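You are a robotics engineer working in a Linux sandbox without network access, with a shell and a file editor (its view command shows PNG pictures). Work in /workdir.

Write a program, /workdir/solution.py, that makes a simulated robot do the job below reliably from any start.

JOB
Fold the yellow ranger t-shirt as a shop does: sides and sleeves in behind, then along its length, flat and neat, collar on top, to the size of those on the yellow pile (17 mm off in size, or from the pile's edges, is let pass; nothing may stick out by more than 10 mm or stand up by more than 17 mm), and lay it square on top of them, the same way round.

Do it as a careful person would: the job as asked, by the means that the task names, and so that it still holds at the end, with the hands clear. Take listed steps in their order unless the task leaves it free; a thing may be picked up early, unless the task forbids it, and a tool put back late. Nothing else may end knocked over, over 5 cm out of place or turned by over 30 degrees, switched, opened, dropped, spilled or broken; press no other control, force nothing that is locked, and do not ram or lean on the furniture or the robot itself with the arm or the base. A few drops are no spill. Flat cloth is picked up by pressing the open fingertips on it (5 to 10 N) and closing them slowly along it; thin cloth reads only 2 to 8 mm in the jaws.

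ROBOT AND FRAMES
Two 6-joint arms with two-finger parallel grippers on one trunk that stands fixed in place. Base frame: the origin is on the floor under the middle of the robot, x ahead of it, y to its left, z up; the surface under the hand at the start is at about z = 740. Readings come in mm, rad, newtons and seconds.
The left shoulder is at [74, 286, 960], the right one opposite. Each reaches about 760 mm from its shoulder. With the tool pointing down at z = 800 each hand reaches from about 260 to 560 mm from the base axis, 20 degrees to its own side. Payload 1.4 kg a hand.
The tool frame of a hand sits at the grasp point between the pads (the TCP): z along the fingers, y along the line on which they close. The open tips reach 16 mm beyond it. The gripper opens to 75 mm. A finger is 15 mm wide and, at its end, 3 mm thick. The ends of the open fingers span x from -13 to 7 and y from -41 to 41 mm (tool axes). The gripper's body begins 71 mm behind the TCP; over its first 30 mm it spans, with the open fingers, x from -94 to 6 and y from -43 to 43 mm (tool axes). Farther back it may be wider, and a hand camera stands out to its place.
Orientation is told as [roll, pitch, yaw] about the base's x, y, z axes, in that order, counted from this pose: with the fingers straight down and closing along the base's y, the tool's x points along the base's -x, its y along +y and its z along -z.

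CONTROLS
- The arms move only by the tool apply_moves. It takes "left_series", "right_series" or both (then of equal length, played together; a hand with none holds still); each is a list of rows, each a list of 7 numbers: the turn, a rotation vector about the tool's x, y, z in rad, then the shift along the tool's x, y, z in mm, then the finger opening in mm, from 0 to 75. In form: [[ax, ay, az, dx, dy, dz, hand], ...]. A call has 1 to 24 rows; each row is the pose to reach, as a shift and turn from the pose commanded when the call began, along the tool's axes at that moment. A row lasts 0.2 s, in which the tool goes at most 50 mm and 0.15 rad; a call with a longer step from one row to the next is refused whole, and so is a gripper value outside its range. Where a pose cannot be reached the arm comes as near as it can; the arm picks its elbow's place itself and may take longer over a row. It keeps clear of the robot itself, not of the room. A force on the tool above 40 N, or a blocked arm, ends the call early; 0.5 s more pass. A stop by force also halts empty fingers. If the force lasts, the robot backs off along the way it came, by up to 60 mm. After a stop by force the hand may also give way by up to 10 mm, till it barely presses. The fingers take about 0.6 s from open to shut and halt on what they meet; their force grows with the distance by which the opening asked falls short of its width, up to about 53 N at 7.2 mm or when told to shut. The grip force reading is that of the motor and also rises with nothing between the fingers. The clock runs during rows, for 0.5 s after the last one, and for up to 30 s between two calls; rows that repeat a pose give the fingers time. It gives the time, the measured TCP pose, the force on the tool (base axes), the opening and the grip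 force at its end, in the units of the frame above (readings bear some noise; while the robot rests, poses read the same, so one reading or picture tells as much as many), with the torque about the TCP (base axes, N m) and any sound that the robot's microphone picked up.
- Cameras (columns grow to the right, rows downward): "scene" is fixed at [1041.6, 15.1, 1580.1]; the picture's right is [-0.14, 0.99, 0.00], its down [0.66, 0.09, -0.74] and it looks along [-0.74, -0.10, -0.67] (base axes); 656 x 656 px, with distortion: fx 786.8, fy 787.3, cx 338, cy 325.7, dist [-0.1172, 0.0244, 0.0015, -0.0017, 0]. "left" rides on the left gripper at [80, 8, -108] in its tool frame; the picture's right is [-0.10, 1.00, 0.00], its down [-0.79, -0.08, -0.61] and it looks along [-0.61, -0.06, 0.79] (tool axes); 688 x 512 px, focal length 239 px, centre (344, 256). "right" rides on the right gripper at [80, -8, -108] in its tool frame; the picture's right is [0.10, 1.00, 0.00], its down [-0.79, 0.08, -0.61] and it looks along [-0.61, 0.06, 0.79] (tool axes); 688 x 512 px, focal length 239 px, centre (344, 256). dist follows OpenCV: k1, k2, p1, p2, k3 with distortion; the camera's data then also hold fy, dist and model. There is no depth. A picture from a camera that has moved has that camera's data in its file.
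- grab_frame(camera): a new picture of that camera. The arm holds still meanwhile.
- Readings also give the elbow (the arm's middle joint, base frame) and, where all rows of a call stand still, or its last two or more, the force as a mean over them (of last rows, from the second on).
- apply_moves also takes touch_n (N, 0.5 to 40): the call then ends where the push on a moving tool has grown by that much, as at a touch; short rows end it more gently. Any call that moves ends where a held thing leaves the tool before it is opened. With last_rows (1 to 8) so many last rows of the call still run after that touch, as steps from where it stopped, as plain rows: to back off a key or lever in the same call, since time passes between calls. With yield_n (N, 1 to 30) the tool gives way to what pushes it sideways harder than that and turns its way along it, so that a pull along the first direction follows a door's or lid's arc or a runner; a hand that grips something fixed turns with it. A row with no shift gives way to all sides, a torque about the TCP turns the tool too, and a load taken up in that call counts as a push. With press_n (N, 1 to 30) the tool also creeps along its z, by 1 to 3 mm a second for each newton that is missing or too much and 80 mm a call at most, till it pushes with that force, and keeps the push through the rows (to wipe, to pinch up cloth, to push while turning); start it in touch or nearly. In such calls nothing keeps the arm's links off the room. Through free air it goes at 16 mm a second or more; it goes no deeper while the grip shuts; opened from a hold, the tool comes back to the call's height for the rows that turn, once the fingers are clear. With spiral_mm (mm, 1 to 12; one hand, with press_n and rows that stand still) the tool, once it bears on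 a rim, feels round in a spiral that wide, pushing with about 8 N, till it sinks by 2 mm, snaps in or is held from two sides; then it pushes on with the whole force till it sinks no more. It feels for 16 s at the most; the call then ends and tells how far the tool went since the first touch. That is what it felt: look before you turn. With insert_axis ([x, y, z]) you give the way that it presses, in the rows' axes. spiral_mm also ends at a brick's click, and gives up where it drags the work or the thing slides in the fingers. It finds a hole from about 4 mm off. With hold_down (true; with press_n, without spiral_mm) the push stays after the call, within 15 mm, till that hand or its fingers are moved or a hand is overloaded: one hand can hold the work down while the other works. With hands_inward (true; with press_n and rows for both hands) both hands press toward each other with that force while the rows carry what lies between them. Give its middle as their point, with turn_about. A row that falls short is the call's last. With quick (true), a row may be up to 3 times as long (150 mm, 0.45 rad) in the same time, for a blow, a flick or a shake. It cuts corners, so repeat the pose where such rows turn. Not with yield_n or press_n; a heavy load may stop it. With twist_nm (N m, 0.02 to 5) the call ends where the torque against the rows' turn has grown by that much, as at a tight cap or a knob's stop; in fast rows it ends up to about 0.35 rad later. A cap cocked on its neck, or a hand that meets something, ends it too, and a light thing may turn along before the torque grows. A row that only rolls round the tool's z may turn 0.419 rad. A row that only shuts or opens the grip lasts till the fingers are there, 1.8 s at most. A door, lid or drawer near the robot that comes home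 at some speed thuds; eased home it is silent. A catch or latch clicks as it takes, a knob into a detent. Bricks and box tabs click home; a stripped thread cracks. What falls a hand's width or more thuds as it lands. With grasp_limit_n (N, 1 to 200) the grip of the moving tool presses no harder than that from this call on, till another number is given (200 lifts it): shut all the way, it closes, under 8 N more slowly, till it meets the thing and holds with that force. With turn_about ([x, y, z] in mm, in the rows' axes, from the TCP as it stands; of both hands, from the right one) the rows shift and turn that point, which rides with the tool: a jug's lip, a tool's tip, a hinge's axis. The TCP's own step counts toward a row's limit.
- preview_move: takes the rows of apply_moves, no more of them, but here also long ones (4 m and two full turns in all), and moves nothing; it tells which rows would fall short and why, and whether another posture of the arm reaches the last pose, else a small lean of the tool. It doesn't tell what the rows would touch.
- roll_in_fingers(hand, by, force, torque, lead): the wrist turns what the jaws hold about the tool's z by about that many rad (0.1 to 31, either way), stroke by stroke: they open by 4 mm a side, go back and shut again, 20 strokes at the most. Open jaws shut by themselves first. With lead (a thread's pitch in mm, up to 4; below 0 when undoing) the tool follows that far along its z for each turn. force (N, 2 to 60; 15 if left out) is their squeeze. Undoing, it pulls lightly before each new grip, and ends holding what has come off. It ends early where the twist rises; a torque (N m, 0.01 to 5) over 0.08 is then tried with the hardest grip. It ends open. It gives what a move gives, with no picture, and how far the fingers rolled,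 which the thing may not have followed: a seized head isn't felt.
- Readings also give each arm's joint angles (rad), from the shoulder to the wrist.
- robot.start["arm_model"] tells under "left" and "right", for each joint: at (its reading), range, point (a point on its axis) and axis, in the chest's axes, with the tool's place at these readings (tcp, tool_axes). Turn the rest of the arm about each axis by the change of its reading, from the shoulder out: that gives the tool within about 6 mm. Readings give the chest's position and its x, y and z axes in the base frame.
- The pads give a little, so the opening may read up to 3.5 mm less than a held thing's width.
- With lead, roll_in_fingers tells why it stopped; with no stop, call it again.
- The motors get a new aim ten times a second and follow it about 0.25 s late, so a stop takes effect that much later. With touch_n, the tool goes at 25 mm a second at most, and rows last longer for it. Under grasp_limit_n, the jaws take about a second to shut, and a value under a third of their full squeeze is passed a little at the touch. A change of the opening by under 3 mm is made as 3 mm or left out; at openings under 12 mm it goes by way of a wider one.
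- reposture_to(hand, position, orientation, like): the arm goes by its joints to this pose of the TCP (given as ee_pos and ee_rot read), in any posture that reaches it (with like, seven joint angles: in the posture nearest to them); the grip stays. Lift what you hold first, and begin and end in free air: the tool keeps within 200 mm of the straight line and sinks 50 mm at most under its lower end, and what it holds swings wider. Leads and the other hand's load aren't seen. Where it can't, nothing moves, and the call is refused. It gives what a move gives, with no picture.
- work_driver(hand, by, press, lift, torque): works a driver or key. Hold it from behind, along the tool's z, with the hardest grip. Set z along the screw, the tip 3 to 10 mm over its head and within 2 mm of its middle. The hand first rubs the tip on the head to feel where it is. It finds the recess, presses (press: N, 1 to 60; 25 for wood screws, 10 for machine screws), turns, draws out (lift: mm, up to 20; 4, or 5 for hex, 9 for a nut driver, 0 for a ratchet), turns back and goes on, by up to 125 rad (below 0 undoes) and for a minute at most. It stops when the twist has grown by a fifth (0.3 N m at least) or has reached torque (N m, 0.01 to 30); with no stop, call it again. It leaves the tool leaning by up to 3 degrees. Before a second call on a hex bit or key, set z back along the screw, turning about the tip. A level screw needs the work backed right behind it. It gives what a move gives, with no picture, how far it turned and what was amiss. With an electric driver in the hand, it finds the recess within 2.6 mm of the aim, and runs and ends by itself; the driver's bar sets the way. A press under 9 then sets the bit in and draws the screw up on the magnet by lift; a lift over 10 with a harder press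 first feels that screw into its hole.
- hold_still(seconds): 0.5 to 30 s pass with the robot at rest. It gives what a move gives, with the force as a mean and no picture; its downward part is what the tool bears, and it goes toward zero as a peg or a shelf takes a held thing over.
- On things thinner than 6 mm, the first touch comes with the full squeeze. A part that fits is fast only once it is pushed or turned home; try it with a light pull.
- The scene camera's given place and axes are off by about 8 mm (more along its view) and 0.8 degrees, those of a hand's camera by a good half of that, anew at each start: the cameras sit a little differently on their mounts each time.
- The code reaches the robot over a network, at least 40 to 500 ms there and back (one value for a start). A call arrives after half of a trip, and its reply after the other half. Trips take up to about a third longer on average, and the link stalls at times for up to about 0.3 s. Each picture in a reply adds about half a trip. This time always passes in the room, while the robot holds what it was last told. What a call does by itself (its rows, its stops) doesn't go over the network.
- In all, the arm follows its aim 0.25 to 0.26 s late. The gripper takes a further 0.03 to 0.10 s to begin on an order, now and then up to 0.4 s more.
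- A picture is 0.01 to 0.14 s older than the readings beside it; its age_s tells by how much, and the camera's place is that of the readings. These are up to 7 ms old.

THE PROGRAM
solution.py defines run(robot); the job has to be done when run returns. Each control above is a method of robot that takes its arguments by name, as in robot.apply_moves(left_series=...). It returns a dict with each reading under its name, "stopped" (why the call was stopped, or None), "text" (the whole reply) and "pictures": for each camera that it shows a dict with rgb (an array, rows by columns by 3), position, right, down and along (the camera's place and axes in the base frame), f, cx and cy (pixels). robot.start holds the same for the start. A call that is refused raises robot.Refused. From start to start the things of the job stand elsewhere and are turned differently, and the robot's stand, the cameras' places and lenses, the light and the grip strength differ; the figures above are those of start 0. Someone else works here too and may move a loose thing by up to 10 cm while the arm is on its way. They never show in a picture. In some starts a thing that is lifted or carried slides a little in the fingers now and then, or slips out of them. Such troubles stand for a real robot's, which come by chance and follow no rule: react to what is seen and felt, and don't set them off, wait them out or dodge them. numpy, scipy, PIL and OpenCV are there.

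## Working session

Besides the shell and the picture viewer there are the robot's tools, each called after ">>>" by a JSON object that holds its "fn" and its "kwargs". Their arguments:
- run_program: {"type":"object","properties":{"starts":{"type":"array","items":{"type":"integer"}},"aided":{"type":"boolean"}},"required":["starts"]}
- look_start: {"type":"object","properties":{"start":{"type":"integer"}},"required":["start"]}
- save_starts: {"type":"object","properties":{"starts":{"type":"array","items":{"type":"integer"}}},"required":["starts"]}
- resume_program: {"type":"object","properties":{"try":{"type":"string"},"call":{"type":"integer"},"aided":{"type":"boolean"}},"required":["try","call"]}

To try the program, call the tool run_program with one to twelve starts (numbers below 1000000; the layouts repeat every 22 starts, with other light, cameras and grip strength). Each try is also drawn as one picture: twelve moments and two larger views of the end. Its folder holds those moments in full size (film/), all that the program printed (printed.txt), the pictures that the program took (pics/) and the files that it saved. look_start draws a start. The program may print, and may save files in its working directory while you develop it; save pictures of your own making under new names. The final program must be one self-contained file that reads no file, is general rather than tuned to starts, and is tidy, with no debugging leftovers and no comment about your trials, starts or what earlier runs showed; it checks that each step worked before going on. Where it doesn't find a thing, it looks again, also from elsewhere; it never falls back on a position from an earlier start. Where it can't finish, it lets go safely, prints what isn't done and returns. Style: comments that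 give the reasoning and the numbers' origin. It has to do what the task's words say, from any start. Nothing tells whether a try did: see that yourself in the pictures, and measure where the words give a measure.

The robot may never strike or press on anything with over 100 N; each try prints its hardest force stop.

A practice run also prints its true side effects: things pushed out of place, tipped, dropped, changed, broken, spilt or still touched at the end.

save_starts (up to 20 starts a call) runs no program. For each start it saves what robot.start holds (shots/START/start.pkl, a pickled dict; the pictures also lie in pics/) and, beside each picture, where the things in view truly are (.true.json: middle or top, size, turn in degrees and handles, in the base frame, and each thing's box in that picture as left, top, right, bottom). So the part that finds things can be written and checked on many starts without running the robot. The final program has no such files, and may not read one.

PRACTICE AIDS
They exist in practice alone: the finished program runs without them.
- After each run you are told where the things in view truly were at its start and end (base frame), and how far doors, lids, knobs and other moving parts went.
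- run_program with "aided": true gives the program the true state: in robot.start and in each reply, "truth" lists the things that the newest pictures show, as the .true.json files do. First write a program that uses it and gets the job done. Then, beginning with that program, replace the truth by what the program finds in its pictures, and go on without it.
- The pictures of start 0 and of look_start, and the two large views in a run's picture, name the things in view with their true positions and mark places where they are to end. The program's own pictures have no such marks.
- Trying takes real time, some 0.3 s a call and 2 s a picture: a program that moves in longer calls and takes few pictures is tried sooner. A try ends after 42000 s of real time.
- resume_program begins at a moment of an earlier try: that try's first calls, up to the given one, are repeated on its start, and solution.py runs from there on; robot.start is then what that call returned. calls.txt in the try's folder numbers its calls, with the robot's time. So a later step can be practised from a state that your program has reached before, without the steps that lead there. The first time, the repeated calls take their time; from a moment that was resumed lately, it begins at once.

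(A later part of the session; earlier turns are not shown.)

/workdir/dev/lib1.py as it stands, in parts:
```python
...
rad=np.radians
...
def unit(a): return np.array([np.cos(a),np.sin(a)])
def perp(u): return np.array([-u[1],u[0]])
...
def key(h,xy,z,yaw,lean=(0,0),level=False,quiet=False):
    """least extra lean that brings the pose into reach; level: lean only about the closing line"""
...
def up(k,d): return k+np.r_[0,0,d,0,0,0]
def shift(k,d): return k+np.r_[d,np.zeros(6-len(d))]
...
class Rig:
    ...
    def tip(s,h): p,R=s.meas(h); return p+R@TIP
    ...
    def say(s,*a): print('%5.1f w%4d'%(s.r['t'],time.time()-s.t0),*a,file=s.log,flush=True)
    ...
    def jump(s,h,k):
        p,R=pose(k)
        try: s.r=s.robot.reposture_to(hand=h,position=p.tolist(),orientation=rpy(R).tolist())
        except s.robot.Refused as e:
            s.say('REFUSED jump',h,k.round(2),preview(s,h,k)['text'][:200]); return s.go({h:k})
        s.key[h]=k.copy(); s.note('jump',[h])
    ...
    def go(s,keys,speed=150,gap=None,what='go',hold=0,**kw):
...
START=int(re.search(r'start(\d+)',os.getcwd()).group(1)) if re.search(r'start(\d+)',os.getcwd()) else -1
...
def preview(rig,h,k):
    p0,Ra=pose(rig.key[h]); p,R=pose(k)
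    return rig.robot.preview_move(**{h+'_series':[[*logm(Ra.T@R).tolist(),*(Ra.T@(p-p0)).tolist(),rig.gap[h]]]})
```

```bash
cd /workdir; cat dev/exp4.py; cat dev/fake.py; cat dev/sum.sh; cat dev/st.py; cat dev/crop.py
```

```text
V=START//22-30
ZT=743
def frame(rig):
    t=rig.shirt(); oc=np.array(t['own_corners'])[:,:2]; hem=(oc[0]+oc[1])/2; u=np.array(t['neck'][:2])-hem; u/=np.linalg.norm(u)
    return hem,u
def look(rig,name):
    rig.jump('right',key('right',(400,-50),1050,rad(70))); rig.jump('left',key('left',(430,330),1050,rad(-100)))
    rig.shot(name,'right','left')
def release(rig,hs,d,op=28,sweep=22,rise=5):
    """the finger on the side of d opens; then the other one strokes the stub over"""
    P={}
    for h in hs:
        k=rig.key[h]; y=pose(k)[1][:,1]; y=y*np.sign(y[:2]@d); y[2]=max(y[2],0)
        a=shift(k,y*op/2); P[h]=[(shift(k,y*op/4),op/2),(a,op),(a,op),(shift(a,np.r_[d*sweep/2,rise]),op),(shift(a,np.r_[d*sweep,rise*2]),op),(shift(a,np.r_[d*sweep,40]),op),(shift(a,np.r_[d*sweep*.5,80]),op)]
    rig.play(P,'release')
def take(rig,keys,op,**kw):
    for h,k in keys.items(): rig.jump(h,key(h,k[:2],k[2]+60,k[3],k[4:]))
    for h,k in keys.items():
        if not rig.pinch(h,k,op,**kw): raise Exception('pinch '+h)
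def pair(mid,th,half,z,lean=0):
    u=unit(th); ln=-perp(u)*lean
    return {'left':key('left',mid+u*half,z,th,ln),'right':key('right',mid-u*half,z,th,ln)}
def path(steps): return {h:[s[h] for s in steps] for h in steps[0]}
TH=rad(80); U=unit(TH); N=perp(U); HEM=np.array([365.,70])-215*U
def pick(*a): return a[V%len(a)]
def main(rig,robot):
    hem,u=frame(rig); v=perp(u); th=ang(u)
    P=lambda a,b:hem+a*u+b*v
    a0,a1=(40,380); op=46
    rig.jump('left',key('left',(350,330),950,0))
    keys={'right':key('right',P(a0,95),ZT,th,level=True),'left':key('left',P(a1,95),ZT,th,level=True)}
    half=(a1-a0)/2; am=(a0+a1)/2; mid=P(am,95)
    take(rig,keys,op); rig.unload(HANDS,15)
    D=pick(380,330,410); H=pick(345,300,345,320); end=HEM+U*am+N*(95-op/2); hang=end-N*D
    rig.go(path([pair(mid-v*10,th,half,ZT+50),pair(mid-v*50,th+(TH-th)*.15,half,ZT+180),pair((mid+hang)/2-v*25,th+(TH-th)*.55,half,ZT+290),pair(hang,TH,half,ZT+H)]),speed=170)
    rig.shot('hang','scene')
    rig.go(path([pair(hang+(end-N*15-hang)*s,TH,half,ZT+(H-10)*(1-s)+10) for s in (.1,.25,.5,.75,1)]+[pair(end,TH,half,ZT+3)]),speed=150)
    release(rig,HANDS,N,sweep=pick(0,22)); look(rig,'U1')
    # second side
    t=rig.shirt(); oc=np.array(t['own_corners'])[:,:2]; c=oc[np.argmin(oc[:2]@N)]; tipc=oc[2+np.argmin(oc[2:]@N)]
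    d=np.array(t['neck'][:2])-c; th=ang(d)-np.arctan2(166,434); u=unit(th); v=perp(u); hem=c+v*166
    rig.say('frame',hem.round(),np.degrees(th).round(1),'sleeve',((tipc-hem)@u).round(),((tipc-hem)@v).round())
    if abs(wrap(th-TH))>0.4 or np.linalg.norm(hem-HEM)>90: raise Exception('U1 failed')
    keys={'right':key('right',P(a0,-95),ZT,th,level=True),'left':key('left',P(a1,-95),ZT,th,level=True)}
    take(rig,keys,op,anchor=v); rig.unload(HANDS,10)
    inn=pick(75,95,50,75,110); R=190-op/2; K=lambda b,z:pair(P(am,b),th,half,ZT+z)
    arc=[K(95-R*np.cos(t),(R-12)*np.sin(t)+4) for t in np.linspace(.35,np.arccos((95-inn)/R),6)]
    rig.go(path(arc),speed=150); rig.shot('hang2','scene')
    e=-95+op/2-pick(0,0,6); top=(R-12); p=pick(1,1,1.3,1.3)
    rig.go(path([K(inn+(e-inn)*s,top*(1-s)**p+4) for s in (.2,.4,.6,.8,1)]),speed=110)
    release(rig,HANDS,-v,sweep=pick(0,22)); look(rig,'U2')
    # half fold and transfer
    pile=max([t for t in robot.start['truth']+rig.truth if 'folded' in t['name']],key=lambda t:t['centre'][2],default={'centre':[450,-385,792],'yaw':-91}); pc=np.array(pile['centre'][:2]); pth=rad(pile['yaw']+90); pu=unit(pth)
    t=rig.shirt(); cor=np.array(t['corners'])[:,:2]; b=np.sort((cor-hem)@v); hem=hem+v*b.mean()+u*((np.array(t['neck'][:2])-hem)@u-434); rig.say('strip',b.round())
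    rig.jump('left',key('left',(330,420),950,rad(-60)))
    op=pick(50,62,74); yaw=th-np.pi/2; c=P(208,0)
    take(rig,{'right':key('right',c,ZT+3,yaw,level=True)},op); rig.shot('held','right','left'); rig.unload(['right'],10)
    rig.go({'right':[key('right',c,ZT+120,yaw)]},speed=pick(120,60)); rig.shot('mid','scene')
    rig.go({'right':[key('right',c,ZT+290,yaw)]},speed=pick(120,60)); rig.shot('hangT','scene','right')
    yaw2=pth-np.pi/2; over=pick(150,110,190,150); b=pc+pu*over
    rig.go({'right':[key('right',c+(b-c)*s,ZT+300,yaw+(yaw2-yaw)*s) for s in (.2,.4,.6,.8,1)]}); rig.shot('over','right','scene')
    lam=rad(pick(45,25)); end=pc-pu*(116-op/2); H=pick(215,215,130,215,130) if over>120 else 215
    rig.go({'right':[key('right',b+(end+pu*15-b)*s,802+H*(1-s)+24*s,yaw2,pu*lam*s) for s in (0.02,.25,.5,.75,1)]+[key('right',end,802+12,yaw2,pu*lam)]},speed=120)
    rig.shot('down','right')
    k=rig.key['right']; c=np.r_[pu*np.cos(lam),np.sin(lam)]*.3
    rig.play({'right':[(shift(k,c*6),16),(shift(k,c*12),30),(shift(k,c*12),30),(shift(k,c*12+np.r_[-pu*20,2]),30),(shift(k,c*12+np.r_[-pu*45,8]),30),(shift(k,c*12+np.r_[-pu*55,45]),30),(shift(k,c*12+np.r_[-pu*55,90]),75)]},'open')
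    rig.jump('right',key('right',pc+pu*10,1020,pth)); rig.shot('end','right')
    rig.jump('right',key('right',pc+perp(pu)*130,870,pth-np.pi/2)); rig.shot('end2','right')
import sys,pickle,json,os,numpy as np
# dry run: an ideal arm, no cloth
class Fake:
    class Refused(Exception): pass
    def __init__(s,M,n):
        s.M=M; s.start=pickle.load(open(f'/workdir/shots/{n}/start.pkl','rb')); T={}
        for c in('scene','left','right'):
            for t in json.load(open(f'/workdir/shots/{n}/pics/000_{c}.true.json'))['things']: T[str(t['centre'])]=t
        s.start['truth']=list(T.values()); s.r=dict(s.start); s.P={h:(np.array(s.r[h+'_ee_pos']),M['rmat'](s.r[h+'_ee_rot'])) for h in('left','right')}; s.n=0
    def out(s):
        for h,(p,R) in s.P.items(): s.r[h+'_ee_pos']=p.tolist(); s.r[h+'_ee_rot']=s.M['rpy'](R).tolist()
        return dict(s.r)
    def reposture_to(s,hand,position,orientation,**k): s.P[hand]=(np.array(position),s.M['rmat'](orientation)); s.r['t']+=1.5; return s.out()
    def apply_moves(s,**kw):
        for h in('left','right'):
            rows=kw.get(h+'_series')
            if rows:
                a=np.array([[0]*7]+rows); assert len(rows)<=24
                assert np.linalg.norm(np.diff(a[:,3:6],axis=0),axis=1).max()<=50,'step'
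                w=max(np.linalg.norm(s.M['logm'](s.M['expm'](x[:3]).T@s.M['expm'](y[:3]))) for x,y in zip(a,a[1:])); assert w<=0.15,('turn',w)
                p,R=s.P[h]; s.P[h]=(p+R@a[-1,3:6],R@s.M['expm'](a[-1,:3])); n=len(rows); s.r[h+'_finger_gap']=max(3,rows[-1][6])
        s.r['t']+=n*.2+.8; return s.out()
    def preview_move(s,**k): return {'text':'every row is in reach'}
    def hold_still(s,seconds): return s.out()
    def grab_frame(s,camera):
        M=s.M; s.n+=1
        if s.n==2 and 'HEM' in M:
            P=lambda a,b:(M['HEM']+a*M['U']+b*M['N']).tolist()+[742]
            t=[t for t in s.start['truth'] if 'ranger' in t['name']][0]; b=(-166,22,-250,-60)
            t.update(own_corners=[P(0,b[0]),P(0,b[1]),P(340,b[2]),P(340,b[3])],neck=P(434,0),corners=[P(205,0)]*4)
        return s.out()
if __name__=='__main__':
    for n in sys.argv[1:]:
        d=f'/tmp/dry_start{n}'; os.makedirs(d,exist_ok=True); os.chdir(d); M={}; exec(open('/workdir/solution.py').read(),M)
        print('--',n); f=Fake(M,int(n)%22); M['run'](f); print('t',round(f.r['t']),[l.strip()[13:] for l in open('log.txt') if 'PATH' in l])
b=$1; shift
for s in "$@"; do f=runs/${b}_start$s/log.txt; echo $s $(awk '{for(i=1;i<=NF;i++) {if($i=="PINCH") printf "%s%s:%s ", substr($(i+1),1,1),$(i+2),$(i+6); if($i=="SHOT") n=$(i+1); if($i=="top" && n!~/hang|mid|over|held|down|end2/) printf "%s:%d ", n,$(i+1)}}' $f) $(grep -E "frame|strip" $f | cut -c12-); done
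import sys; sys.path.insert(0,'/workdir/dev')
from ortho import *
# st.py batch cols res x0 x1 y0 y1 z names(comma, name:cam) starts...
b,cols,res=sys.argv[1],int(sys.argv[2]),float(sys.argv[3]); x0,x1,y0,y1,z=map(float,sys.argv[4:9]); ims=[]
for s in sys.argv[10:]:
    P=pickle.load(open(f'/workdir/runs/{b}_start{s}/pics.pkl','rb'))
    for n in sys.argv[9].split(','):
        n,c=n.split(':'); q=[p for name,cam_,p in P if name==n and cam_[0]==c]
        im=ortho(q[-1],z,(x0,x1),(y0,y1),res) if q else np.zeros((int(np.ceil((x1-x0)/res)),int(np.ceil((y1-y0)/res)),3),np.uint8)
        cv2.putText(im,f'{s} {n}',(3,14),0,0.5,(0,0,255),1); ims.append(im)
H,W=ims[0].shape[:2]; rows=-(-len(ims)//cols); M=np.zeros((rows*H,cols*W,3),np.uint8)
for i,im in enumerate(ims): M[i//cols*H:i//cols*H+H,i%cols*W:i%cols*W+W]=im
cv2.imwrite('/workdir/dev/m.png',M)
import sys,pickle,numpy as np,cv2,glob
# crop.py batch cols x0 x1 y0 y1 scale start:name[:cam] ...
b,cols=sys.argv[1],int(sys.argv[2]); x0,x1,y0,y1=map(int,sys.argv[3:7]); sc=float(sys.argv[7]); ims=[]
for a in sys.argv[8:]:
    s,n,*c=a.split(':'); P=pickle.load(open(f'/workdir/runs/{b}_start{s}/pics.pkl','rb'))
    for name,cam,p in P:
        if name.startswith(n) and (not c or cam==c[0]):
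            im=cv2.resize(p['rgb'][y0:y1,x0:x1,::-1],None,fx=sc,fy=sc,interpolation=cv2.INTER_CUBIC if sc>1 else cv2.INTER_AREA).copy()
            cv2.putText(im,f'{s} {name} {cam[0]}',(3,14),0,0.5,(0,0,255),1); ims.append(im)
H=max(i.shape[0] for i in ims); W=max(i.shape[1] for i in ims); rows=-(-len(ims)//cols); M=np.zeros((rows*H,cols*W,3),np.uint8)
for i,im in enumerate(ims): M[i//cols*H:i//cols*H+im.shape[0],i%cols*W:i%cols*W+im.shape[1]]=im
cv2.imwrite('/workdir/dev/m.png',M)
```

View /workdir/start0/pics/000_scene.png

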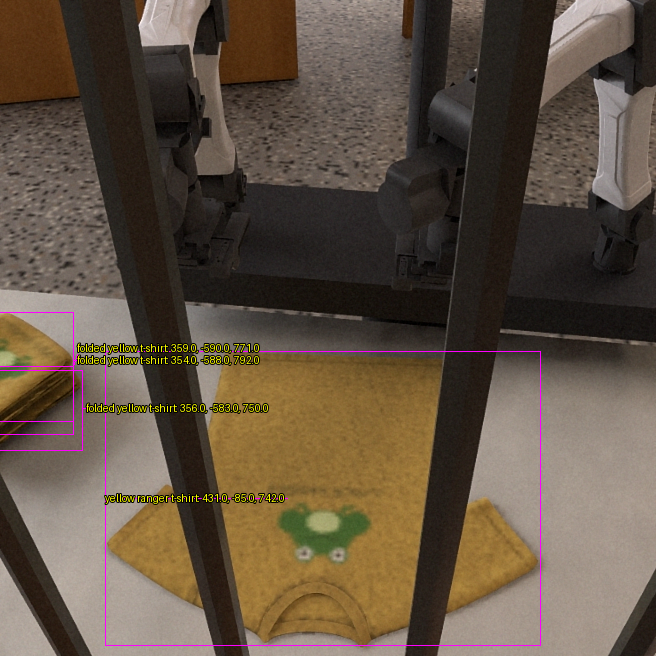

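```bash
cd /workdir; ls runs | grep 012; bash dev/sum.sh 012 673 695 717 739 761 783 805 827; python3 dev/st.py 012 4 1.5 130 620 -250 380 745 U1:l,U2:l,U2:r,end:r 673 761; cat dev/ortho.py; cat dev/tab3.py
```

```text
012_start673
012_start695
012_start717
012_start739
012_start761
012_start783
012_start805
012_start827
673 r0:3.1 l0:4.9 U1:764 r0:3.5 l0:3.8 U2:763 r0:3.8 end:849 frame [ 344. -142.] 81.1 sleeve 346.0 -255.0 strip [-104. -83. 87. 95.]
695 r0:4.1 l0:4.1 U1:760 r0:3.8 l0:5.2 U2:770 r0:4.6 end:858 frame [ 342. -140.] 83.9 sleeve 346.0 -255.0 strip [-91. -84. 61. 93.]
717 r0:3.0 l0:3.6 U1:763 r0:3.0 l0:4.0 U2:769 r0:5.3 end:841 frame [ 343. -143.] 82.3 sleeve 346.0 -256.0 strip [-100. -99. 79. 103.]
739 r0:4.5 l0:3.7 U1:762 r0:3.5 l0:3.9 U2:770 r0:3.1 end:850 frame [ 344. -140.] 83.7 sleeve 347.0 -257.0 strip [-94. -89. 89. 93.]
761 r0:4.1 l0:3.7 U1:761 r0:4.1 l0:3.7 U2:768 r0:5.4 end:843 frame [ 316. -136.] 78.2 sleeve 349.0 -257.0 strip [-98. -79. 76. 83.]
783 r0:4.3 l0:4.3 U1:766 r0:4.1 l0:3.5 U2:769 r0:4.3 end:849 frame [ 341. -124.] 85.4 sleeve 337.0 -261.0 strip [-114. -102. 68. 89.]
805 r0:4.1 l0:5.0 U1:763 r0:2.9 l0:4.3 U2:764 r0:3.6 end:851 frame [ 343. -143.] 82.3 sleeve 348.0 -254.0 strip [-98. -89. 74. 101.]
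827 r0:3.2 l0:4.2 U1:761 r0:3.8 l0:4.2 U2:766 r0:4.2 end:858 frame [ 331. -137.] 82.5 sleeve 348.0 -258.0 strip [-103. -65. 78. 92.]
import sys; sys.path.insert(0,'/workdir/dev')
from vis import *
def ortho(p,z=742,xr=(0,1000),yr=(-900,800),res=2.0,grid=100):
    x,y=np.meshgrid(np.arange(xr[1],xr[0],-res),np.arange(yr[1],yr[0],-res),indexing='ij')
    c,R=cam(p); Q=(np.stack([x,y,np.full_like(x,z)],-1)-c)@R
    w=np.maximum(Q[...,2],1); a,b=Q[...,0]/w,Q[...,1]/w
    if p.get('dist') is not None:
        k=p['dist']; r2=np.minimum(a*a+b*b,1); s=1+k[0]*r2+k[1]*r2*r2; a,b=a*s,b*s
    im=cv2.remap(np.ascontiguousarray(p['rgb'][...,::-1]),(a*p['f']+p['cx']).astype(np.float32),(b*p['f']+p['cy']).astype(np.float32),cv2.INTER_LINEAR)
    if grid:
        for gx in range(-1000,1500,grid):
            for gy in range(-1000,1500,grid):
                u,v=int((yr[1]-gy)/res),int((xr[1]-gx)/res); cv2.drawMarker(im,(u,v),(255,0,0) if gy else (0,0,255),cv2.MARKER_CROSS,9 if gx%500==0 else 5,1)
    return im
if __name__=='__main__':
    ims=[]
    for s in (10,14,20,9,15,6,3,7):
        st=pickle.load(open(f'shots/{s}/start.pkl','rb')); row=[]
        for h in ('left','right'):
            row.append(ortho(st['pictures'][h],res=4,xr=(-100,1100),yr=(-900,900)))
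        im=np.hstack([row[0][:,:225],row[1][:,225:]]); cv2.putText(im,str(s),(5,20),0,.7,(0,0,255),2); ims.append(im)
    cv2.imwrite('dev/m.png',np.vstack([np.hstack(ims[:4]),np.hstack(ims[4:])]))
    log=pickle.load(open('runs/005_start8/log.pkl','rb'))
    a=ortho(log[-2]['pictures']['right'],800,(180,520),(-640,-300),.5); b=ortho(log[-10]['pictures']['right'],800,(180,520),(-640,-300),.5)
    cv2.imwrite('dev/m2.png',np.hstack([a,b]))
import json,numpy as np
M={}; exec(open('/workdir/dev/lib1.py').read(),M); globals().update(M)
for n in range(22):
    T={}
    for k in (n,n+22):
      for c in('scene','left','right'):
        try:
            for t in json.load(open(f'/workdir/shots/{k}/pics/000_{c}.true.json'))['things']: T[str(t['centre'])]=t
        except FileNotFoundError: pass
    P=[t for t in T.values() if 'folded' in t['name']]
    if not P: continue
    p=max(P,key=lambda t:t['centre'][2]); pc=np.array(p['centre'][:2]); pth=rad(p['yaw']+90); pu=unit(pth)
    e=pc-pu*90; o=[]
    for dy in(-90,90):
        o.append(' '.join('%5.2f'%slack('right',np.r_[e,815,pth+rad(dy),pu*rad(l)]) for l in(0,20,40,60)))
    f=pc+pu*150; k=key('right',f,1000,pth-np.pi/2,quiet=True)
    print(n,e.round(),round(np.degrees(pth)),' | '.join(o),'far lean',round(np.degrees(np.hypot(*k[4:]))),round(slack('right',k),2))
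```

View /workdir/dev/m.png

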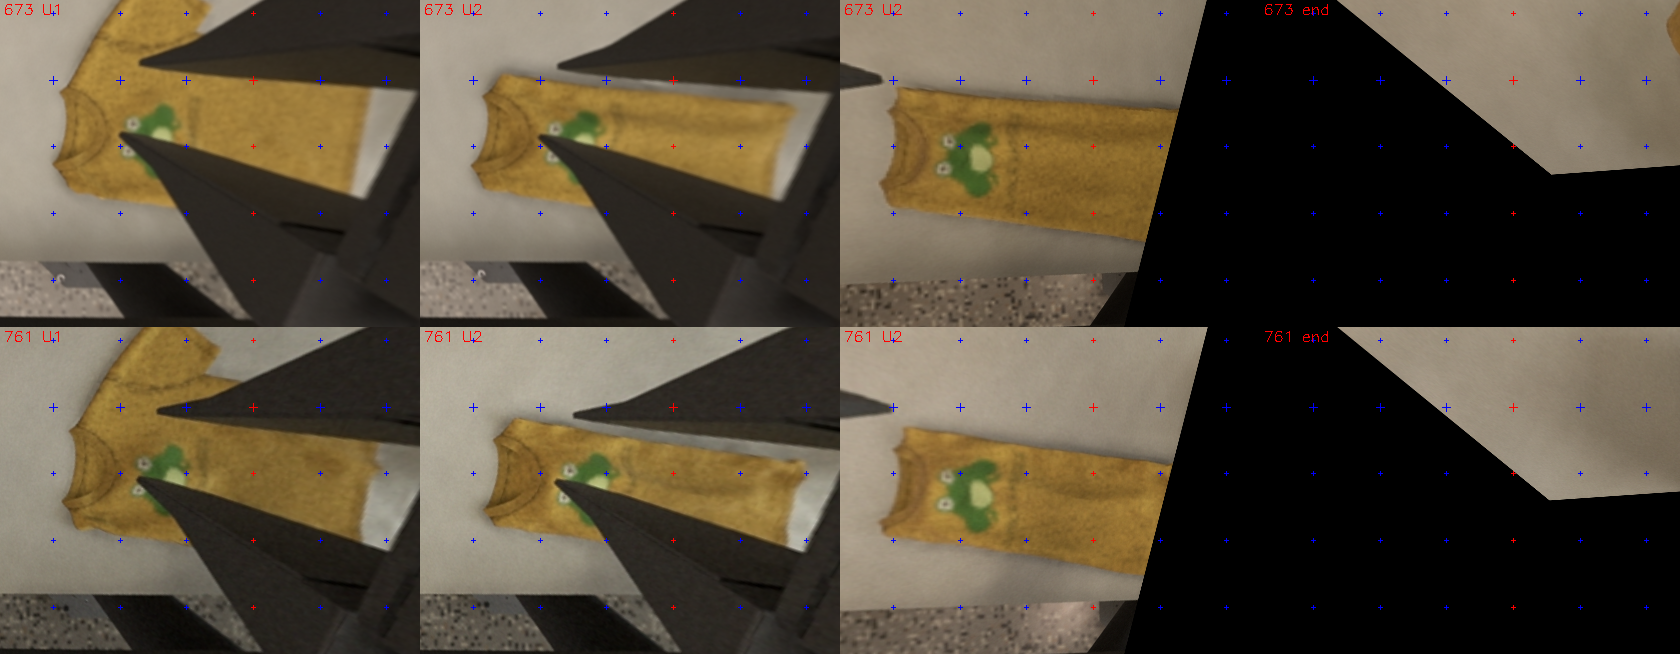

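```bash
cd /workdir; cat dev/exp3.py | sed -n 70,112p; python3 -c "
import pickle
P=pickle.load(open('runs/011_start541/pics.pkl','rb')); print([(n,c) for n,c,p in P])"; ls runs/011_start541 runs/011_start541/film; cat runs/012_start673/calls.txt | cut -c1-120 | head -70
```

```text
        steps.append(st)
    rig.go(path(steps),speed=120); release(rig,HANDS,-v); look(rig,'B')
    # half fold
    t=rig.shirt(); oc=np.array(t['own_corners'])[:,:2]; h0=(oc[0]+oc[1])/2; hem=hem+u*((h0-hem)@u)
    rig.jump('right',key('right',(300,-330),1000,rad(45)))
    yaw=th-np.pi/2
    if V in(4,5):
        k=key('left',P(20,0),ZT,th,level=True); take(rig,{'left':k},70); ins=20; yaw=th
    else:
        ins=27; k=key('left',P(ins-18,0),ZT,yaw,level=True); take(rig,{'left':k},36,anchor=u if anch else None)
    rig.pic('pinchH','left'); rig.unload(['left'],15)
    r=212-ins; arc={1:.3,2:.3,4:.3,7:.3,8:.45,9:.45}.get(V,.68)
    K=lambda s:key('left',P(212-r*np.cos(np.pi*s),0),ZT+14*s+arc*r*np.sin(np.pi*s)**.7,yaw)
    rig.go({'left':[K(s) for s in np.linspace(.2,.6,5)]},speed=140); rig.shot('half','right','scene')
    rig.go({'left':[K(s) for s in np.linspace(.7,.999,4)]},speed=140)
    if V in(4,5): rig.play({'left':[(rig.key['left'],35),(rig.key['left'],70),(up(rig.key['left'],30),70),(up(rig.key['left'],70),70)]})
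    else: release(rig,['left'],u)
    look(rig,'H')
    # transfer
    pile=max([t for t in robot.start['truth']+rig.truth if 'folded' in t['name']],key=lambda t:t['centre'][2],default={'centre':[450,-385,792],'yaw':-91}); pc=np.array(pile['centre'][:2]); pth=rad(pile['yaw']+90); pu=unit(pth)
    rig.jump('left',key('left',(330,420),950,rad(-60)))
    cor=np.array(rig.shirt()['corners'])[:,:2]; an=((cor-hem)@u).min(); rig.say('nose at',an.round())
    yaw=th+np.pi/2; nose=P(an+5,0)
    if V%3:
        lam=rad(45); c=np.r_[np.cos(lam)*u,np.sin(lam)]; g=50
        K=lambda low,z,g:key('right',low+c[:2]*g/2,z+c[2]*g/2,yaw,u*lam)
        rig.jump('right',K(nose-u*25,ZT+60,g)); rig.go({'right':K(nose-u*25,ZT+8,g)},gap=g); rig.go({'right':K(nose-u*25,ZT-14,g)},what='down')
        z=ZT-10
        rig.go({'right':K(nose+u*25,z,g)},speed=80); rig.shot('under','right','left')
        rig.play({'right':[(K(nose+u*25,z+(50-x)*.15,x),x) for x in (42,34,26,18,0,0)]},'shut')
    else:
        k=key('right',nose+u*12,ZT+8,yaw,u*rad(15)); take(rig,{'right':k},60); rig.unload(['right'],5)
    rig.shot('held','right','left')
    p0=rig.key['right'][:2]
    rig.go({'right':[key('right',p0,ZT+60,yaw,u*rad(30)),key('right',p0-u*20,ZT+200,yaw),key('right',p0-u*120,ZT+310,yaw)]}); rig.shot('hangT','left','scene')
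    yaw2=pth-np.pi/2; a=p0-u*120; b=pc+pu*90
    rig.go({'right':[key('right',a+(b-a)*s,ZT+310,yaw+(yaw2-yaw)*s) for s in (.2,.4,.6,.8,1)]}); rig.shot('over','right','scene')
    end=pc-pu*95
    rig.go({'right':[key('right',b+(end+pu*15-b)*s,802+225*(1-s)+22*s,yaw2,pu*rad(45)*s) for s in (.05,.25,.5,.75,1)]+[key('right',end,802+12,yaw2,pu*rad(45))]},speed=120)
    k=rig.key['right']; c=np.r_[pu*.7,.7]
    rig.play({'right':[(shift(k,c*6),22),(shift(k,c*12),34),(shift(k,c*12),34),(shift(k,c*12+np.r_[-pu*20,0]),34),(shift(k,c*12+np.r_[-pu*45,5]),34),(shift(k,c*12+np.r_[-pu*55,45]),34),(shift(k,c*12+np.r_[-pu*55,90]),34)]},'open')
    rig.jump('right',key('right',pc-pu*10,960,pth)); rig.shot('end','right')
    rig.jump('right',key('right',pc+perp(pu)*120,880,pth-np.pi/2)); rig.shot('end2','right')
[('pinchS', 'right'), ('pinchS', 'left'), ('hang', 'scene'), ('laid', 'right'), ('laid', 'left'), ('S', 'right'), ('S', 'left'), ('pinchB', 'right'), ('pinchB', 'left'), ('B', 'right'), ('B', 'left'), ('pinchH', 'left'), ('half', 'right'), ('half', 'scene'), ('H', 'right'), ('H', 'left'), ('under', 'right'), ('under', 'left'), ('held', 'right'), ('held', 'left'), ('hangT', 'left'), ('hangT', 'scene'), ('over', 'right'), ('over', 'scene'), ('end', 'right'), ('end2', 'right')]
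runs/011_start541:
calls.txt
film
film.png
log.txt
pics
pics.pkl
printed.txt
solution.py

runs/011_start541/film:
00_0s.png
01_11s.png
02_28s.png
03_34s.png
04_44s.png
05_62s.png
06_80s.png
07_89s.png
08_100s.png
09_111s.png
10_121s.png
11_131s.png
1 1.2 s reposture_to
2 2.3 s reposture_to
3 3.7 s reposture_to
4 4.7 s apply_moves
5 5.5 s apply_moves
6 6.7 s apply_moves
7 14.0 s apply_moves
8 15.0 s apply_moves
9 15.8 s apply_moves
10 17.0 s apply_moves
11 24.7 s apply_moves
12 25.7 s apply_moves
13 30.3 s apply_moves
14 30.3 s grab_frame
15 34.3 s apply_moves
16 36.3 s apply_moves
17 37.7 s reposture_to
18 39.6 s reposture_to
19 39.6 s grab_frame
20 39.7 s grab_frame
21 40.8 s reposture_to
22 42.7 s reposture_to
23 43.6 s apply_moves
24 44.4 s apply_moves
25 45.5 s apply_moves
26 47.5 s apply_moves
27 48.4 s apply_moves
28 49.2 s apply_moves
29 50.3 s apply_moves
30 52.3 s apply_moves
31 53.2 s apply_moves
32 55.4 s apply_moves
33 55.5 s grab_frame
34 58.1 s apply_moves
35 60.0 s apply_moves
36 61.1 s reposture_to
37 62.9 s reposture_to
38 63.0 s grab_frame
39 63.1 s grab_frame
40 64.2 s reposture_to
41 65.4 s reposture_to
42 66.4 s apply_moves
43 67.1 s apply_moves
44 68.3 s apply_moves
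45 76.0 s apply_moves
46 76.1 s grab_frame
47 76.2 s grab_frame
48 77.2 s apply_moves
49 78.7 s apply_moves
50 78.8 s grab_frame
51 81.0 s apply_moves
52 81.0 s grab_frame
53 81.1 s grab_frame
54 85.1 s apply_moves
55 85.2 s grab_frame
56 85.2 s grab_frame
57 88.9 s apply_moves
58 88.9 s grab_frame
59 91.4 s apply_moves
60 93.3 s reposture_to
61 93.4 s grab_frame
62 94.8 s reposture_to
63 94.8 s grab_frame
```

```bash
cd /workdir; python3 dev/crop.py 011 4 0 688 0 656 0.62 541:hangT:scene 541:over:scene 541:end:right 475:hangT:scene 475:over:scene 475:end:right
```

```text
(no output)
```

View /workdir/dev/m.png

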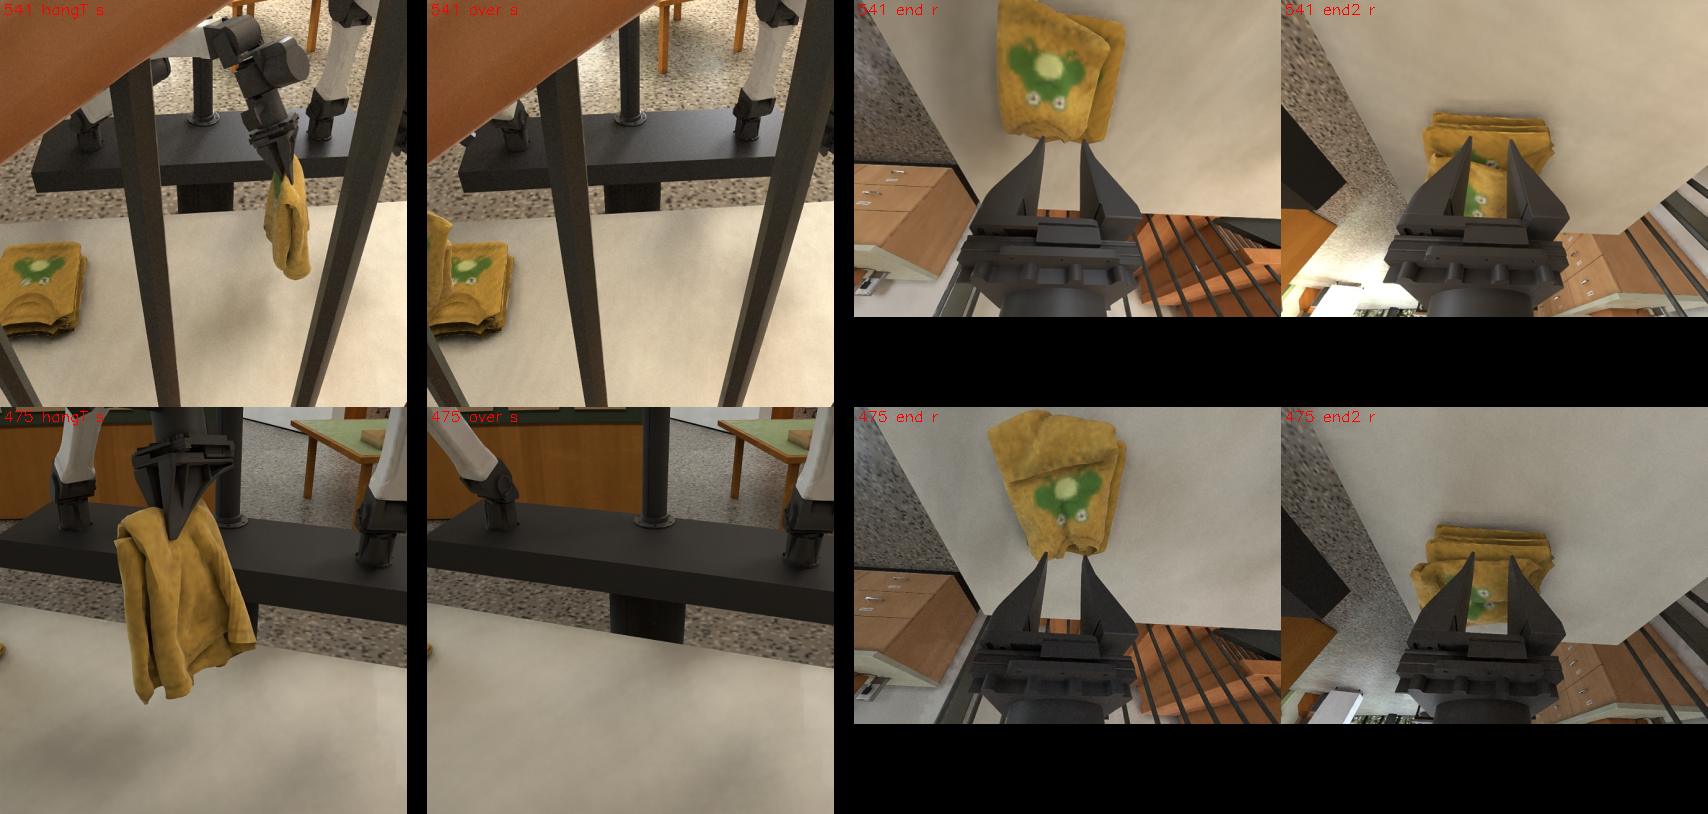

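```bash
cd /workdir; cat > dev/exp5a.py <<'E'
V=START//22-40
def main(rig,robot):
    TH=rad([80,70,60,80][V%4]); u=unit(TH); v=perp(u); C=np.array([[365,70],[375,80],[380,110],[385,40]][V%4],float); yaw=TH-np.pi/2; f=unit(yaw)
    rig.jump('left',key('left',(300,350),950,0)); out=[]
    for bh,lean in ((75,35),(75,25),(60,35),(60,25),(75,15),(50,35),(60,15),(50,25)):
        o=''
        kr=key('right',C-v*bh,800,yaw,level=True); kl=key('left',C+v*bh,800,yaw,f*rad(lean),level=True)
        rig.jump('right',kr); rig.go({'left':shift(kl,np.r_[v*20+u*120,20])})
        r=preview(rig,'left',kl); o+=' '+('ok' if 'short' not in r['text'] else r['text'][:150])
        rig.go({'left':kl}); o+=' e%d'%np.linalg.norm(rig.tip('left')-kl[:3])
        rig.go({'left':up(kl,220),'right':key('right',C-v*bh,1020,yaw)}); o+=' up%d'%np.linalg.norm(rig.tip('left')-up(kl,220)[:3])
        rig.go({'left':key('left',(300,350),950,0)})
        rig.say('RES',bh,lean,round(np.degrees(np.hypot(*kr[4:]))),o)
E
cat dev/lib1.py dev/exp5a.py > solution.py; python3 dev/fake.py 893
```

```text
-- 893
t 87 []
```

>>> {"fn": "run_program", "kwargs": {"starts": [893,915,937,959], "aided": true}}

```text
start 893: the program ran to its end; ended at 83 s after 51 calls; force stops 0; side effects: none; picture: runs/013_start893/film.png
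truly, at the start (base frame, mm): yellow ranger t-shirt middle [496.0, 13.0, 742.0], its own corners (two of the hem, then the upper outer ends) [[237.0, 132.0, 742.0], [301.0, -195.0, 742.0], [657.0, -213.0, 743.0], [560.0, 283.0, 743.0]], the middle of its top edge [695.0, 52.0, 742.0], 100% lying open; folded yellow t-shirt middle [450.0, -385.0, 792.0], turned -91.0 degrees; folded yellow t-shirt middle [461.0, -387.0, 771.0], turned -90.0 degrees; folded yellow t-shirt middle [454.0, -383.0, 750.0], turned -93.0 degrees
truly, at the end (base frame, mm): yellow ranger t-shirt middle [496.0, 13.0, 742.0], its own corners (two of the hem, then the upper outer ends) [[237.0, 132.0, 742.0], [301.0, -195.0, 742.0], [657.0, -213.0, 743.0], [560.0, 283.0, 743.0]], the middle of its top edge [695.0, 52.0, 742.0], 100% lying open

start 915: the program ran to its end; ended at 87 s after 49 calls; force stops 0; side effects: none; picture: runs/013_start915/film.png
truly, at the start (base frame, mm): yellow ranger t-shirt middle [496.0, 13.0, 742.0], its own corners (two of the hem, then the upper outer ends) [[237.0, 132.0, 742.0], [301.0, -195.0, 742.0], [657.0, -213.0, 743.0], [560.0, 283.0, 743.0]], the middle of its top edge [695.0, 52.0, 742.0], 100% lying open; folded yellow t-shirt middle [450.0, -385.0, 792.0], turned -91.0 degrees; folded yellow t-shirt middle [461.0, -387.0, 771.0], turned -90.0 degrees; folded yellow t-shirt middle [454.0, -383.0, 750.0], turned -93.0 degrees
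truly, at the end (base frame, mm): yellow ranger t-shirt middle [496.0, 13.0, 742.0], its own corners (two of the hem, then the upper outer ends) [[237.0, 132.0, 742.0], [301.0, -195.0, 742.0], [657.0, -213.0, 743.0], [560.0, 283.0, 743.0]], the middle of its top edge [695.0, 52.0, 742.0], 100% lying open

start 937: the program ran to its end; ended at 73 s after 49 calls; force stops 0; side effects: none; picture: runs/013_start937/film.png
truly, at the start (base frame, mm): yellow ranger t-shirt middle [496.0, 13.0, 742.0], its own corners (two of the hem, then the upper outer ends) [[237.0, 132.0, 742.0], [301.0, -195.0, 742.0], [657.0, -213.0, 743.0], [560.0, 283.0, 743.0]], the middle of its top edge [695.0, 52.0, 742.0], 100% lying open; folded yellow t-shirt middle [450.0, -385.0, 792.0], turned -91.0 degrees; folded yellow t-shirt middle [461.0, -387.0, 771.0], turned -90.0 degrees; folded yellow t-shirt middle [454.0, -383.0, 750.0], turned -93.0 degrees
truly, at the end (base frame, mm): yellow ranger t-shirt middle [496.0, 13.0, 742.0], its own corners (two of the hem, then the upper outer ends) [[237.0, 132.0, 742.0], [301.0, -195.0, 742.0], [657.0, -213.0, 743.0], [560.0, 283.0, 743.0]], the middle of its top edge [695.0, 52.0, 742.0], 100% lying open

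start 959: the program ran to its end; ended at 81 s after 49 calls; force stops 0; side effects: none; picture: runs/013_start959/film.png
truly, at the start (base frame, mm): yellow ranger t-shirt middle [496.0, 13.0, 742.0], its own corners (two of the hem, then the upper outer ends) [[237.0, 132.0, 742.0], [301.0, -195.0, 742.0], [657.0, -213.0, 743.0], [560.0, 283.0, 743.0]], the middle of its top edge [695.0, 52.0, 742.0], 100% lying open; folded yellow t-shirt middle [450.0, -385.0, 792.0], turned -91.0 degrees; folded yellow t-shirt middle [461.0, -387.0, 771.0], turned -90.0 degrees; folded yellow t-shirt middle [454.0, -383.0, 750.0], turned -93.0 degrees
truly, at the end (base frame, mm): yellow ranger t-shirt middle [496.0, 13.0, 742.0], its own corners (two of the hem, then the upper outer ends) [[237.0, 132.0, 742.0], [301.0, -195.0, 742.0], [657.0, -213.0, 743.0], [560.0, 283.0, 743.0]], the middle of its top edge [695.0, 52.0, 742.0], 100% lying open
```

```bash
cd /workdir; for s in 893 915 937 959; do echo $s; grep -E "RES|REFUSED|Error" runs/013_start$s/log.txt | cut -c12-200; done
```

```text
893
 RES 75 35 14  left hand would fall short: row 1 (row 1: the arm would meet the robot's body; short by 69.0 mm and 0.0 rad; no clear posture reaches the last pose fr e75 up16
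 RES 75 25 14  ok e32 up13
 RES 60 35 10  left hand would fall short: row 1 (row 1: the arm would meet the robot's body; short by 54.0 mm and 0.0 rad; no clear posture reaches the last pose fr e63 up21
 RES 60 25 10  ok e31 up20
 RES 75 15 14  ok e30 up18
 RES 50 35 8  left hand would fall short: row 1 (row 1: the arm would meet the robot's body; short by 22.0 mm and 0.0 rad; no clear posture reaches the last pose fr e43 up20
 RES 60 15 10  ok e11 up211
 REFUSED jump right [ 4.1424e+02  6.1320e+01  8.0000e+02 -1.7000e-01  1.4000e-01 -2.0000e-02] right hand would fall short: row 1 (row 1: the arm would meet the other arm; short by 216.0 mm 
 RES 50 25 8  ok e19 up2
915
 RES 75 35 16  left hand would fall short: row 1 (row 1: the arm would meet the robot's body; short by 40.0 mm and 0.0 rad; no clear posture reaches the last pose fr e56 up9
 RES 75 25 16  ok e27 up7
 RES 60 35 12  ok e29 up2
 RES 60 25 12  ok e13 up6
 RES 75 15 16  ok e15 up1
 RES 50 35 10  ok e14 up9
 RES 60 15 12  left hand would fall short: row 1 (row 1: the arm would meet the other arm; short by 49.0 mm and 0.0 rad; another posture of the arm reaches the last  e33 up5
 RES 50 25 10  ok e15 up6
937
 RES 75 35 32  ok e26 up5
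 RES 75 25 32  left hand would fall short: row 1 (row 1: the arm would meet the other arm; short by 36.0 mm and 0.0 rad; no clear posture reaches the last pose from  e46 up5
 RES 60 35 32  ok e23 up7
 RES 60 25 32  left hand would fall short: row 1 (row 1: the arm would meet the other arm; short by 84.0 mm and 0.0 rad; no clear posture reaches the last pose from  e74 up15
 RES 75 15 32  left hand would fall short: row 1 (row 1: the arm would meet the other arm; short by 89.0 mm and 0.0 rad; no clear posture reaches the last pose from  e87 up9
 RES 50 35 30  left hand would fall short: row 1 (row 1: the arm would meet the other arm; short by 42.0 mm and 0.0 rad; no clear posture reaches the last pose from  e55 up6
 RES 60 15 32  left hand would fall short: row 1 (row 1: the arm would meet the other arm; short by 112.0 mm and 0.0 rad; no clear posture reaches the last pose from e99 up228
 RES 50 25 30  left hand would fall short: row 1 (row 1: the arm would meet the other arm; short by 92.0 mm and 0.0 rad; no clear posture reaches the last pose from  e94 up8
959
 RES 75 35 12  left hand would fall short: row 1 (row 1: the arm would meet the robot's body; short by 55.0 mm and 0.0 rad; no clear posture reaches the last pose fr e63 up22
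 RES 75 25 12  ok e29 up20
 RES 60 35 8  ok e30 up21
 RES 60 25 8  ok e31 up9
 RES 75 15 12  ok e31 up19
 RES 50 35 6  ok e31 up13
 RES 60 15 8  ok e23 up208
 RES 50 25 6  ok e13 up6
```

```bash
cd /workdir; sed -n 1,32p runs/013_start959/log.txt | cut -c1-230; sed -n 1,30p runs/013_start915/log.txt | grep -A1 "^.*go | l" | cut -c1-200 | head -30
```

```text
  1.3 w   0 jump | l 306,350,949 e 6,0,-1 r 0,-1,0 F 5,0,1 g 74.9 0N  
  2.7 w   2 jump | r 454,27,801 e -5,0,1 r 0,1,-1 F -8,-6,0 g 74.9 0N  
  5.1 w   3 go | l 314,174,823 e 1,-1,3 r 0,0,0 F 1,2,3 g 74.9 0N  
  6.4 w   5 go | l 310,116,808 e -1,63,8 r -1,0,0 F -2,7,0 g 74.9 0N  ["left hand out of reach, approached as far as the arm can: row 3 (row 3: the arm would meet the robot's body; short by 6.0 mm and 0.0 rad)"]
  8.6 w   7 go | l 302,72,1012 e -9,19,-8 r -3,3,2 F -4,9,-6 g 74.6 0N | r 462,13,1011 e 3,-14,-9 r 2,1,-1 F -1,-4,-2 g 74.9 0N  
 11.4 w   9 go | l 304,342,946 e 4,-8,-4 r 1,-1,1 F -6,-3,-4 g 74.9 0N  
 11.4 w   9 RES 75 35 12  left hand would fall short: row 1 (row 1: the arm would meet the robot's body; short by 55.0 mm and 0.0 rad; no clear posture reaches the last pose fr e63 up22
 12.5 w  10 jump | r 456,25,792 e -3,-2,-8 r 0,1,0 F -6,-6,0 g 74.9 0N  
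 14.8 w  12 go | l 316,166,824 e 3,-9,4 r 1,-1,0 F 2,0,3 g 74.9 0N  
 16.5 w  13 go | l 320,80,807 e 8,27,7 r -6,-1,-4 F -4,18,6 g 73.9 0N  
 18.7 w  16 go | l 304,71,1017 e -7,18,-3 r -3,2,0 F -5,9,-5 g 74.6 0N | r 467,13,1010 e 8,-14,-10 r 2,0,-2 F -3,-6,-4 g 74.9 0N  
 21.6 w  18 go | l 304,342,947 e 4,-8,-3 r 1,-1,1 F -5,-2,-4 g 74.9 0N  
 21.6 w  18 RES 75 25 12  ok e29 up20
 22.7 w  19 jump | r 442,27,790 e -2,-2,-10 r 0,1,0 F 3,3,0 g 74.9 0N  
 24.9 w  21 go | l 332,162,825 e 5,-10,5 r 1,-1,0 F 0,2,3 g 74.9 0N  
 26.8 w  22 go | l 337,78,804 e 11,28,4 r -6,-1,-4 F -5,19,6 g 73.9 0N  
 29.0 w  24 go | l 319,69,1012 e -7,19,-8 r -4,3,1 F -4,9,-3 g 74.6 0N | r 453,10,1007 e 9,-19,-13 r 3,0,-3 F -3,-9,-6 g 74.9 0N  
 31.9 w  26 go | l 304,341,947 e 4,-9,-3 r 1,-1,1 F -4,-3,-1 g 74.9 0N  
 31.9 w  26 RES 60 35 8  ok e30 up21
 33.0 w  27 jump | r 442,28,792 e -2,-2,-8 r 0,1,0 F 5,3,0 g 74.9 0N  
 35.2 w  29 go | l 332,163,824 e 5,-9,4 r 1,-1,1 F -1,1,3 g 74.9 0N  
 36.9 w  30 go | l 335,80,805 e 9,30,5 r -6,0,-4 F -4,19,6 g 73.9 0N  
 39.1 w  33 go | l 323,56,1013 e -3,5,-7 r -2,1,1 F -6,6,-8 g 74.9 0N | r 441,27,1019 e -3,-2,-1 r 0,1,-1 F -7,-5,-3 g 74.9 0N  
 42.0 w  35 go | l 304,342,947 e 4,-8,-3 r 1,-1,1 F -3,-2,-1 g 74.9 0N  
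 42.0 w  35 RES 60 25 8  ok e31 up9
 43.1 w  36 jump | r 457,25,791 e -2,-2,-9 r 0,1,-1 F 9,7,0 g 74.9 0N  
 45.3 w  37 go | l 317,166,825 e 4,-9,5 r 1,-1,1 F 1,1,4 g 74.9 0N  
 47.0 w  39 go | l 317,83,807 e 6,30,7 r -6,0,-4 F -3,16,6 g 73.9 0N  
 49.2 w  41 go | l 305,71,1020 e -7,18,0 r -3,2,0 F 0,5,0 g 74.6 0N | r 461,13,1011 e 2,-14,-9 r 2,0,-3 F -4,-8,-7 g 74.9 0N  
 52.1 w  43 go | l 303,343,950 e 3,-7,0 r 1,0,0 F 1,-2,0 g 74.9 0N  
 52.1 w  43 RES 75 15 12  ok e31 up19
 53.2 w  44 jump | r 432,30,791 e -3,-2,-9 r 0,1,0 F 6,3,-1 g 74.9 0N  
  5.0 w   4 go | l 329,224,826 e 2,-1,6 r 0,-1,0 F 1,2,3 g 75.0 0N  
  6.9 w   6 go | l 312,162,805 e 8,56,5 r -2,1,-1 F -2,7,1 g 74.8 0N  ["left hand out of reach, approached as far as the arm can: row 4 (row 4: the arm would meet the robot's body; short by 22.0 mm an
  9.3 w   9 go | l 301,114,1016 e -3,8,-4 r 0,1,1 F -2,6,-5 g 74.8 0N | r 442,48,1009 e -3,-7,-11 r 2,1,-1 F -6,-7,-6 g 75.0 0N  
 11.9 w  11 go | l 307,340,948 e 7,-10,-2 r 2,-1,2 F -3,-2,-1 g 75.0 0N  
 11.9 w  11 RES 75 35 16  left hand would fall short: row 1 (row 1: the arm would meet the robot's body; short by 40.0 mm and 0.0 rad; no clear posture reaches the last pose fr e56 up9
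--
 15.4 w  14 go | l 332,214,826 e 5,-11,6 r 2,-1,2 F 1,1,4 g 75.0 0N  
 17.5 w  16 go | l 317,128,808 e 13,23,8 r -5,-2,-3 F 0,17,5 g 73.7 0N  
 19.9 w  19 go | l 304,112,1024 e 0,7,4 r 0,0,0 F -3,6,-4 g 74.8 0N | r 445,47,1004 e 0,-7,-16 r 2,0,-2 F -2,-4,-4 g 75.0 0N  
 22.5 w  21 go | l 305,340,947 e 5,-10,-3 r 2,-1,2 F -3,-1,-2 g 75.0 0N  
 22.5 w  21 RES 75 25 16  ok e27 up7
--
 26.1 w  24 go | l 348,207,826 e 7,-13,6 r 2,-1,1 F 2,2,3 g 75.0 0N  
 28.2 w  25 go | l 332,125,810 e 13,24,10 r -5,-2,-4 F -2,18,6 g 73.7 0N  ["left hand out of reach, approached as far as the arm can: row 5 (row 5: the arm would meet the robot's body; short by 3.0 mm
 30.7 w  28 go | l 318,99,1018 e -1,-1,-2 r 3,1,2 F 0,7,-2 g 74.3 0N | r 430,38,999 e -1,-22,-21 r 5,1,-4 F -2,-7,-4 g 75.0 0N  
 33.3 w  30 go | l 326,323,934 e 26,-27,-16 r 3,2,9 F -3,-1,-1 g 75.0 0N  
 33.3 w  30 RES 60 35 12  ok e29 up2
--
 36.8 w  33 go | l 343,185,815 e 2,-35,-5 r 7,1,7 F 1,0,4 g 75.0 0N  
 38.9 w  35 go | l 327,111,803 e 9,10,3 r -3,-1,0 F 3,21,8 g 73.3 0N  
 41.4 w  38 go | l 315,104,1015 e -3,3,-5 r 2,3,4 F -1,10,-2 g 74.5 0N | r 429,36,1001 e -2,-24,-19 r 6,1,-5 F 10,2,4 g 75.0 0N  
 44.0 w  40 go | l 326,323,933 e 26,-27,-17 r 3,2,8 F -5,-2,-3 g 75.0 0N  
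 44.0 w  40 RES 60 25 12  ok e13 up6
--
 47.4 w  42 go | l 329,195,816 e 3,-30,-4 r 5,1,8 F 0,1,3 g 75.0 0N  
 49.5 w  44 go | l 310,119,806 e 5,13,6 r -3,0,1 F 1,22,8 g 73.3 0N  
 52.0 w  48 go | l 303,106,1019 e -1,1,-1 r 2,1,4 F -1,10,0 g 74.3 0N | r 442,32,995 e -3,-22,-25 r 6,1,-5 F -9,-11,-9 g 75.0 0N  
 54.7 w  50 go | l 323,323,938 e 23,-27,-12 r 3,2,8 F -2,-2,1 g 75.0 0N  
```

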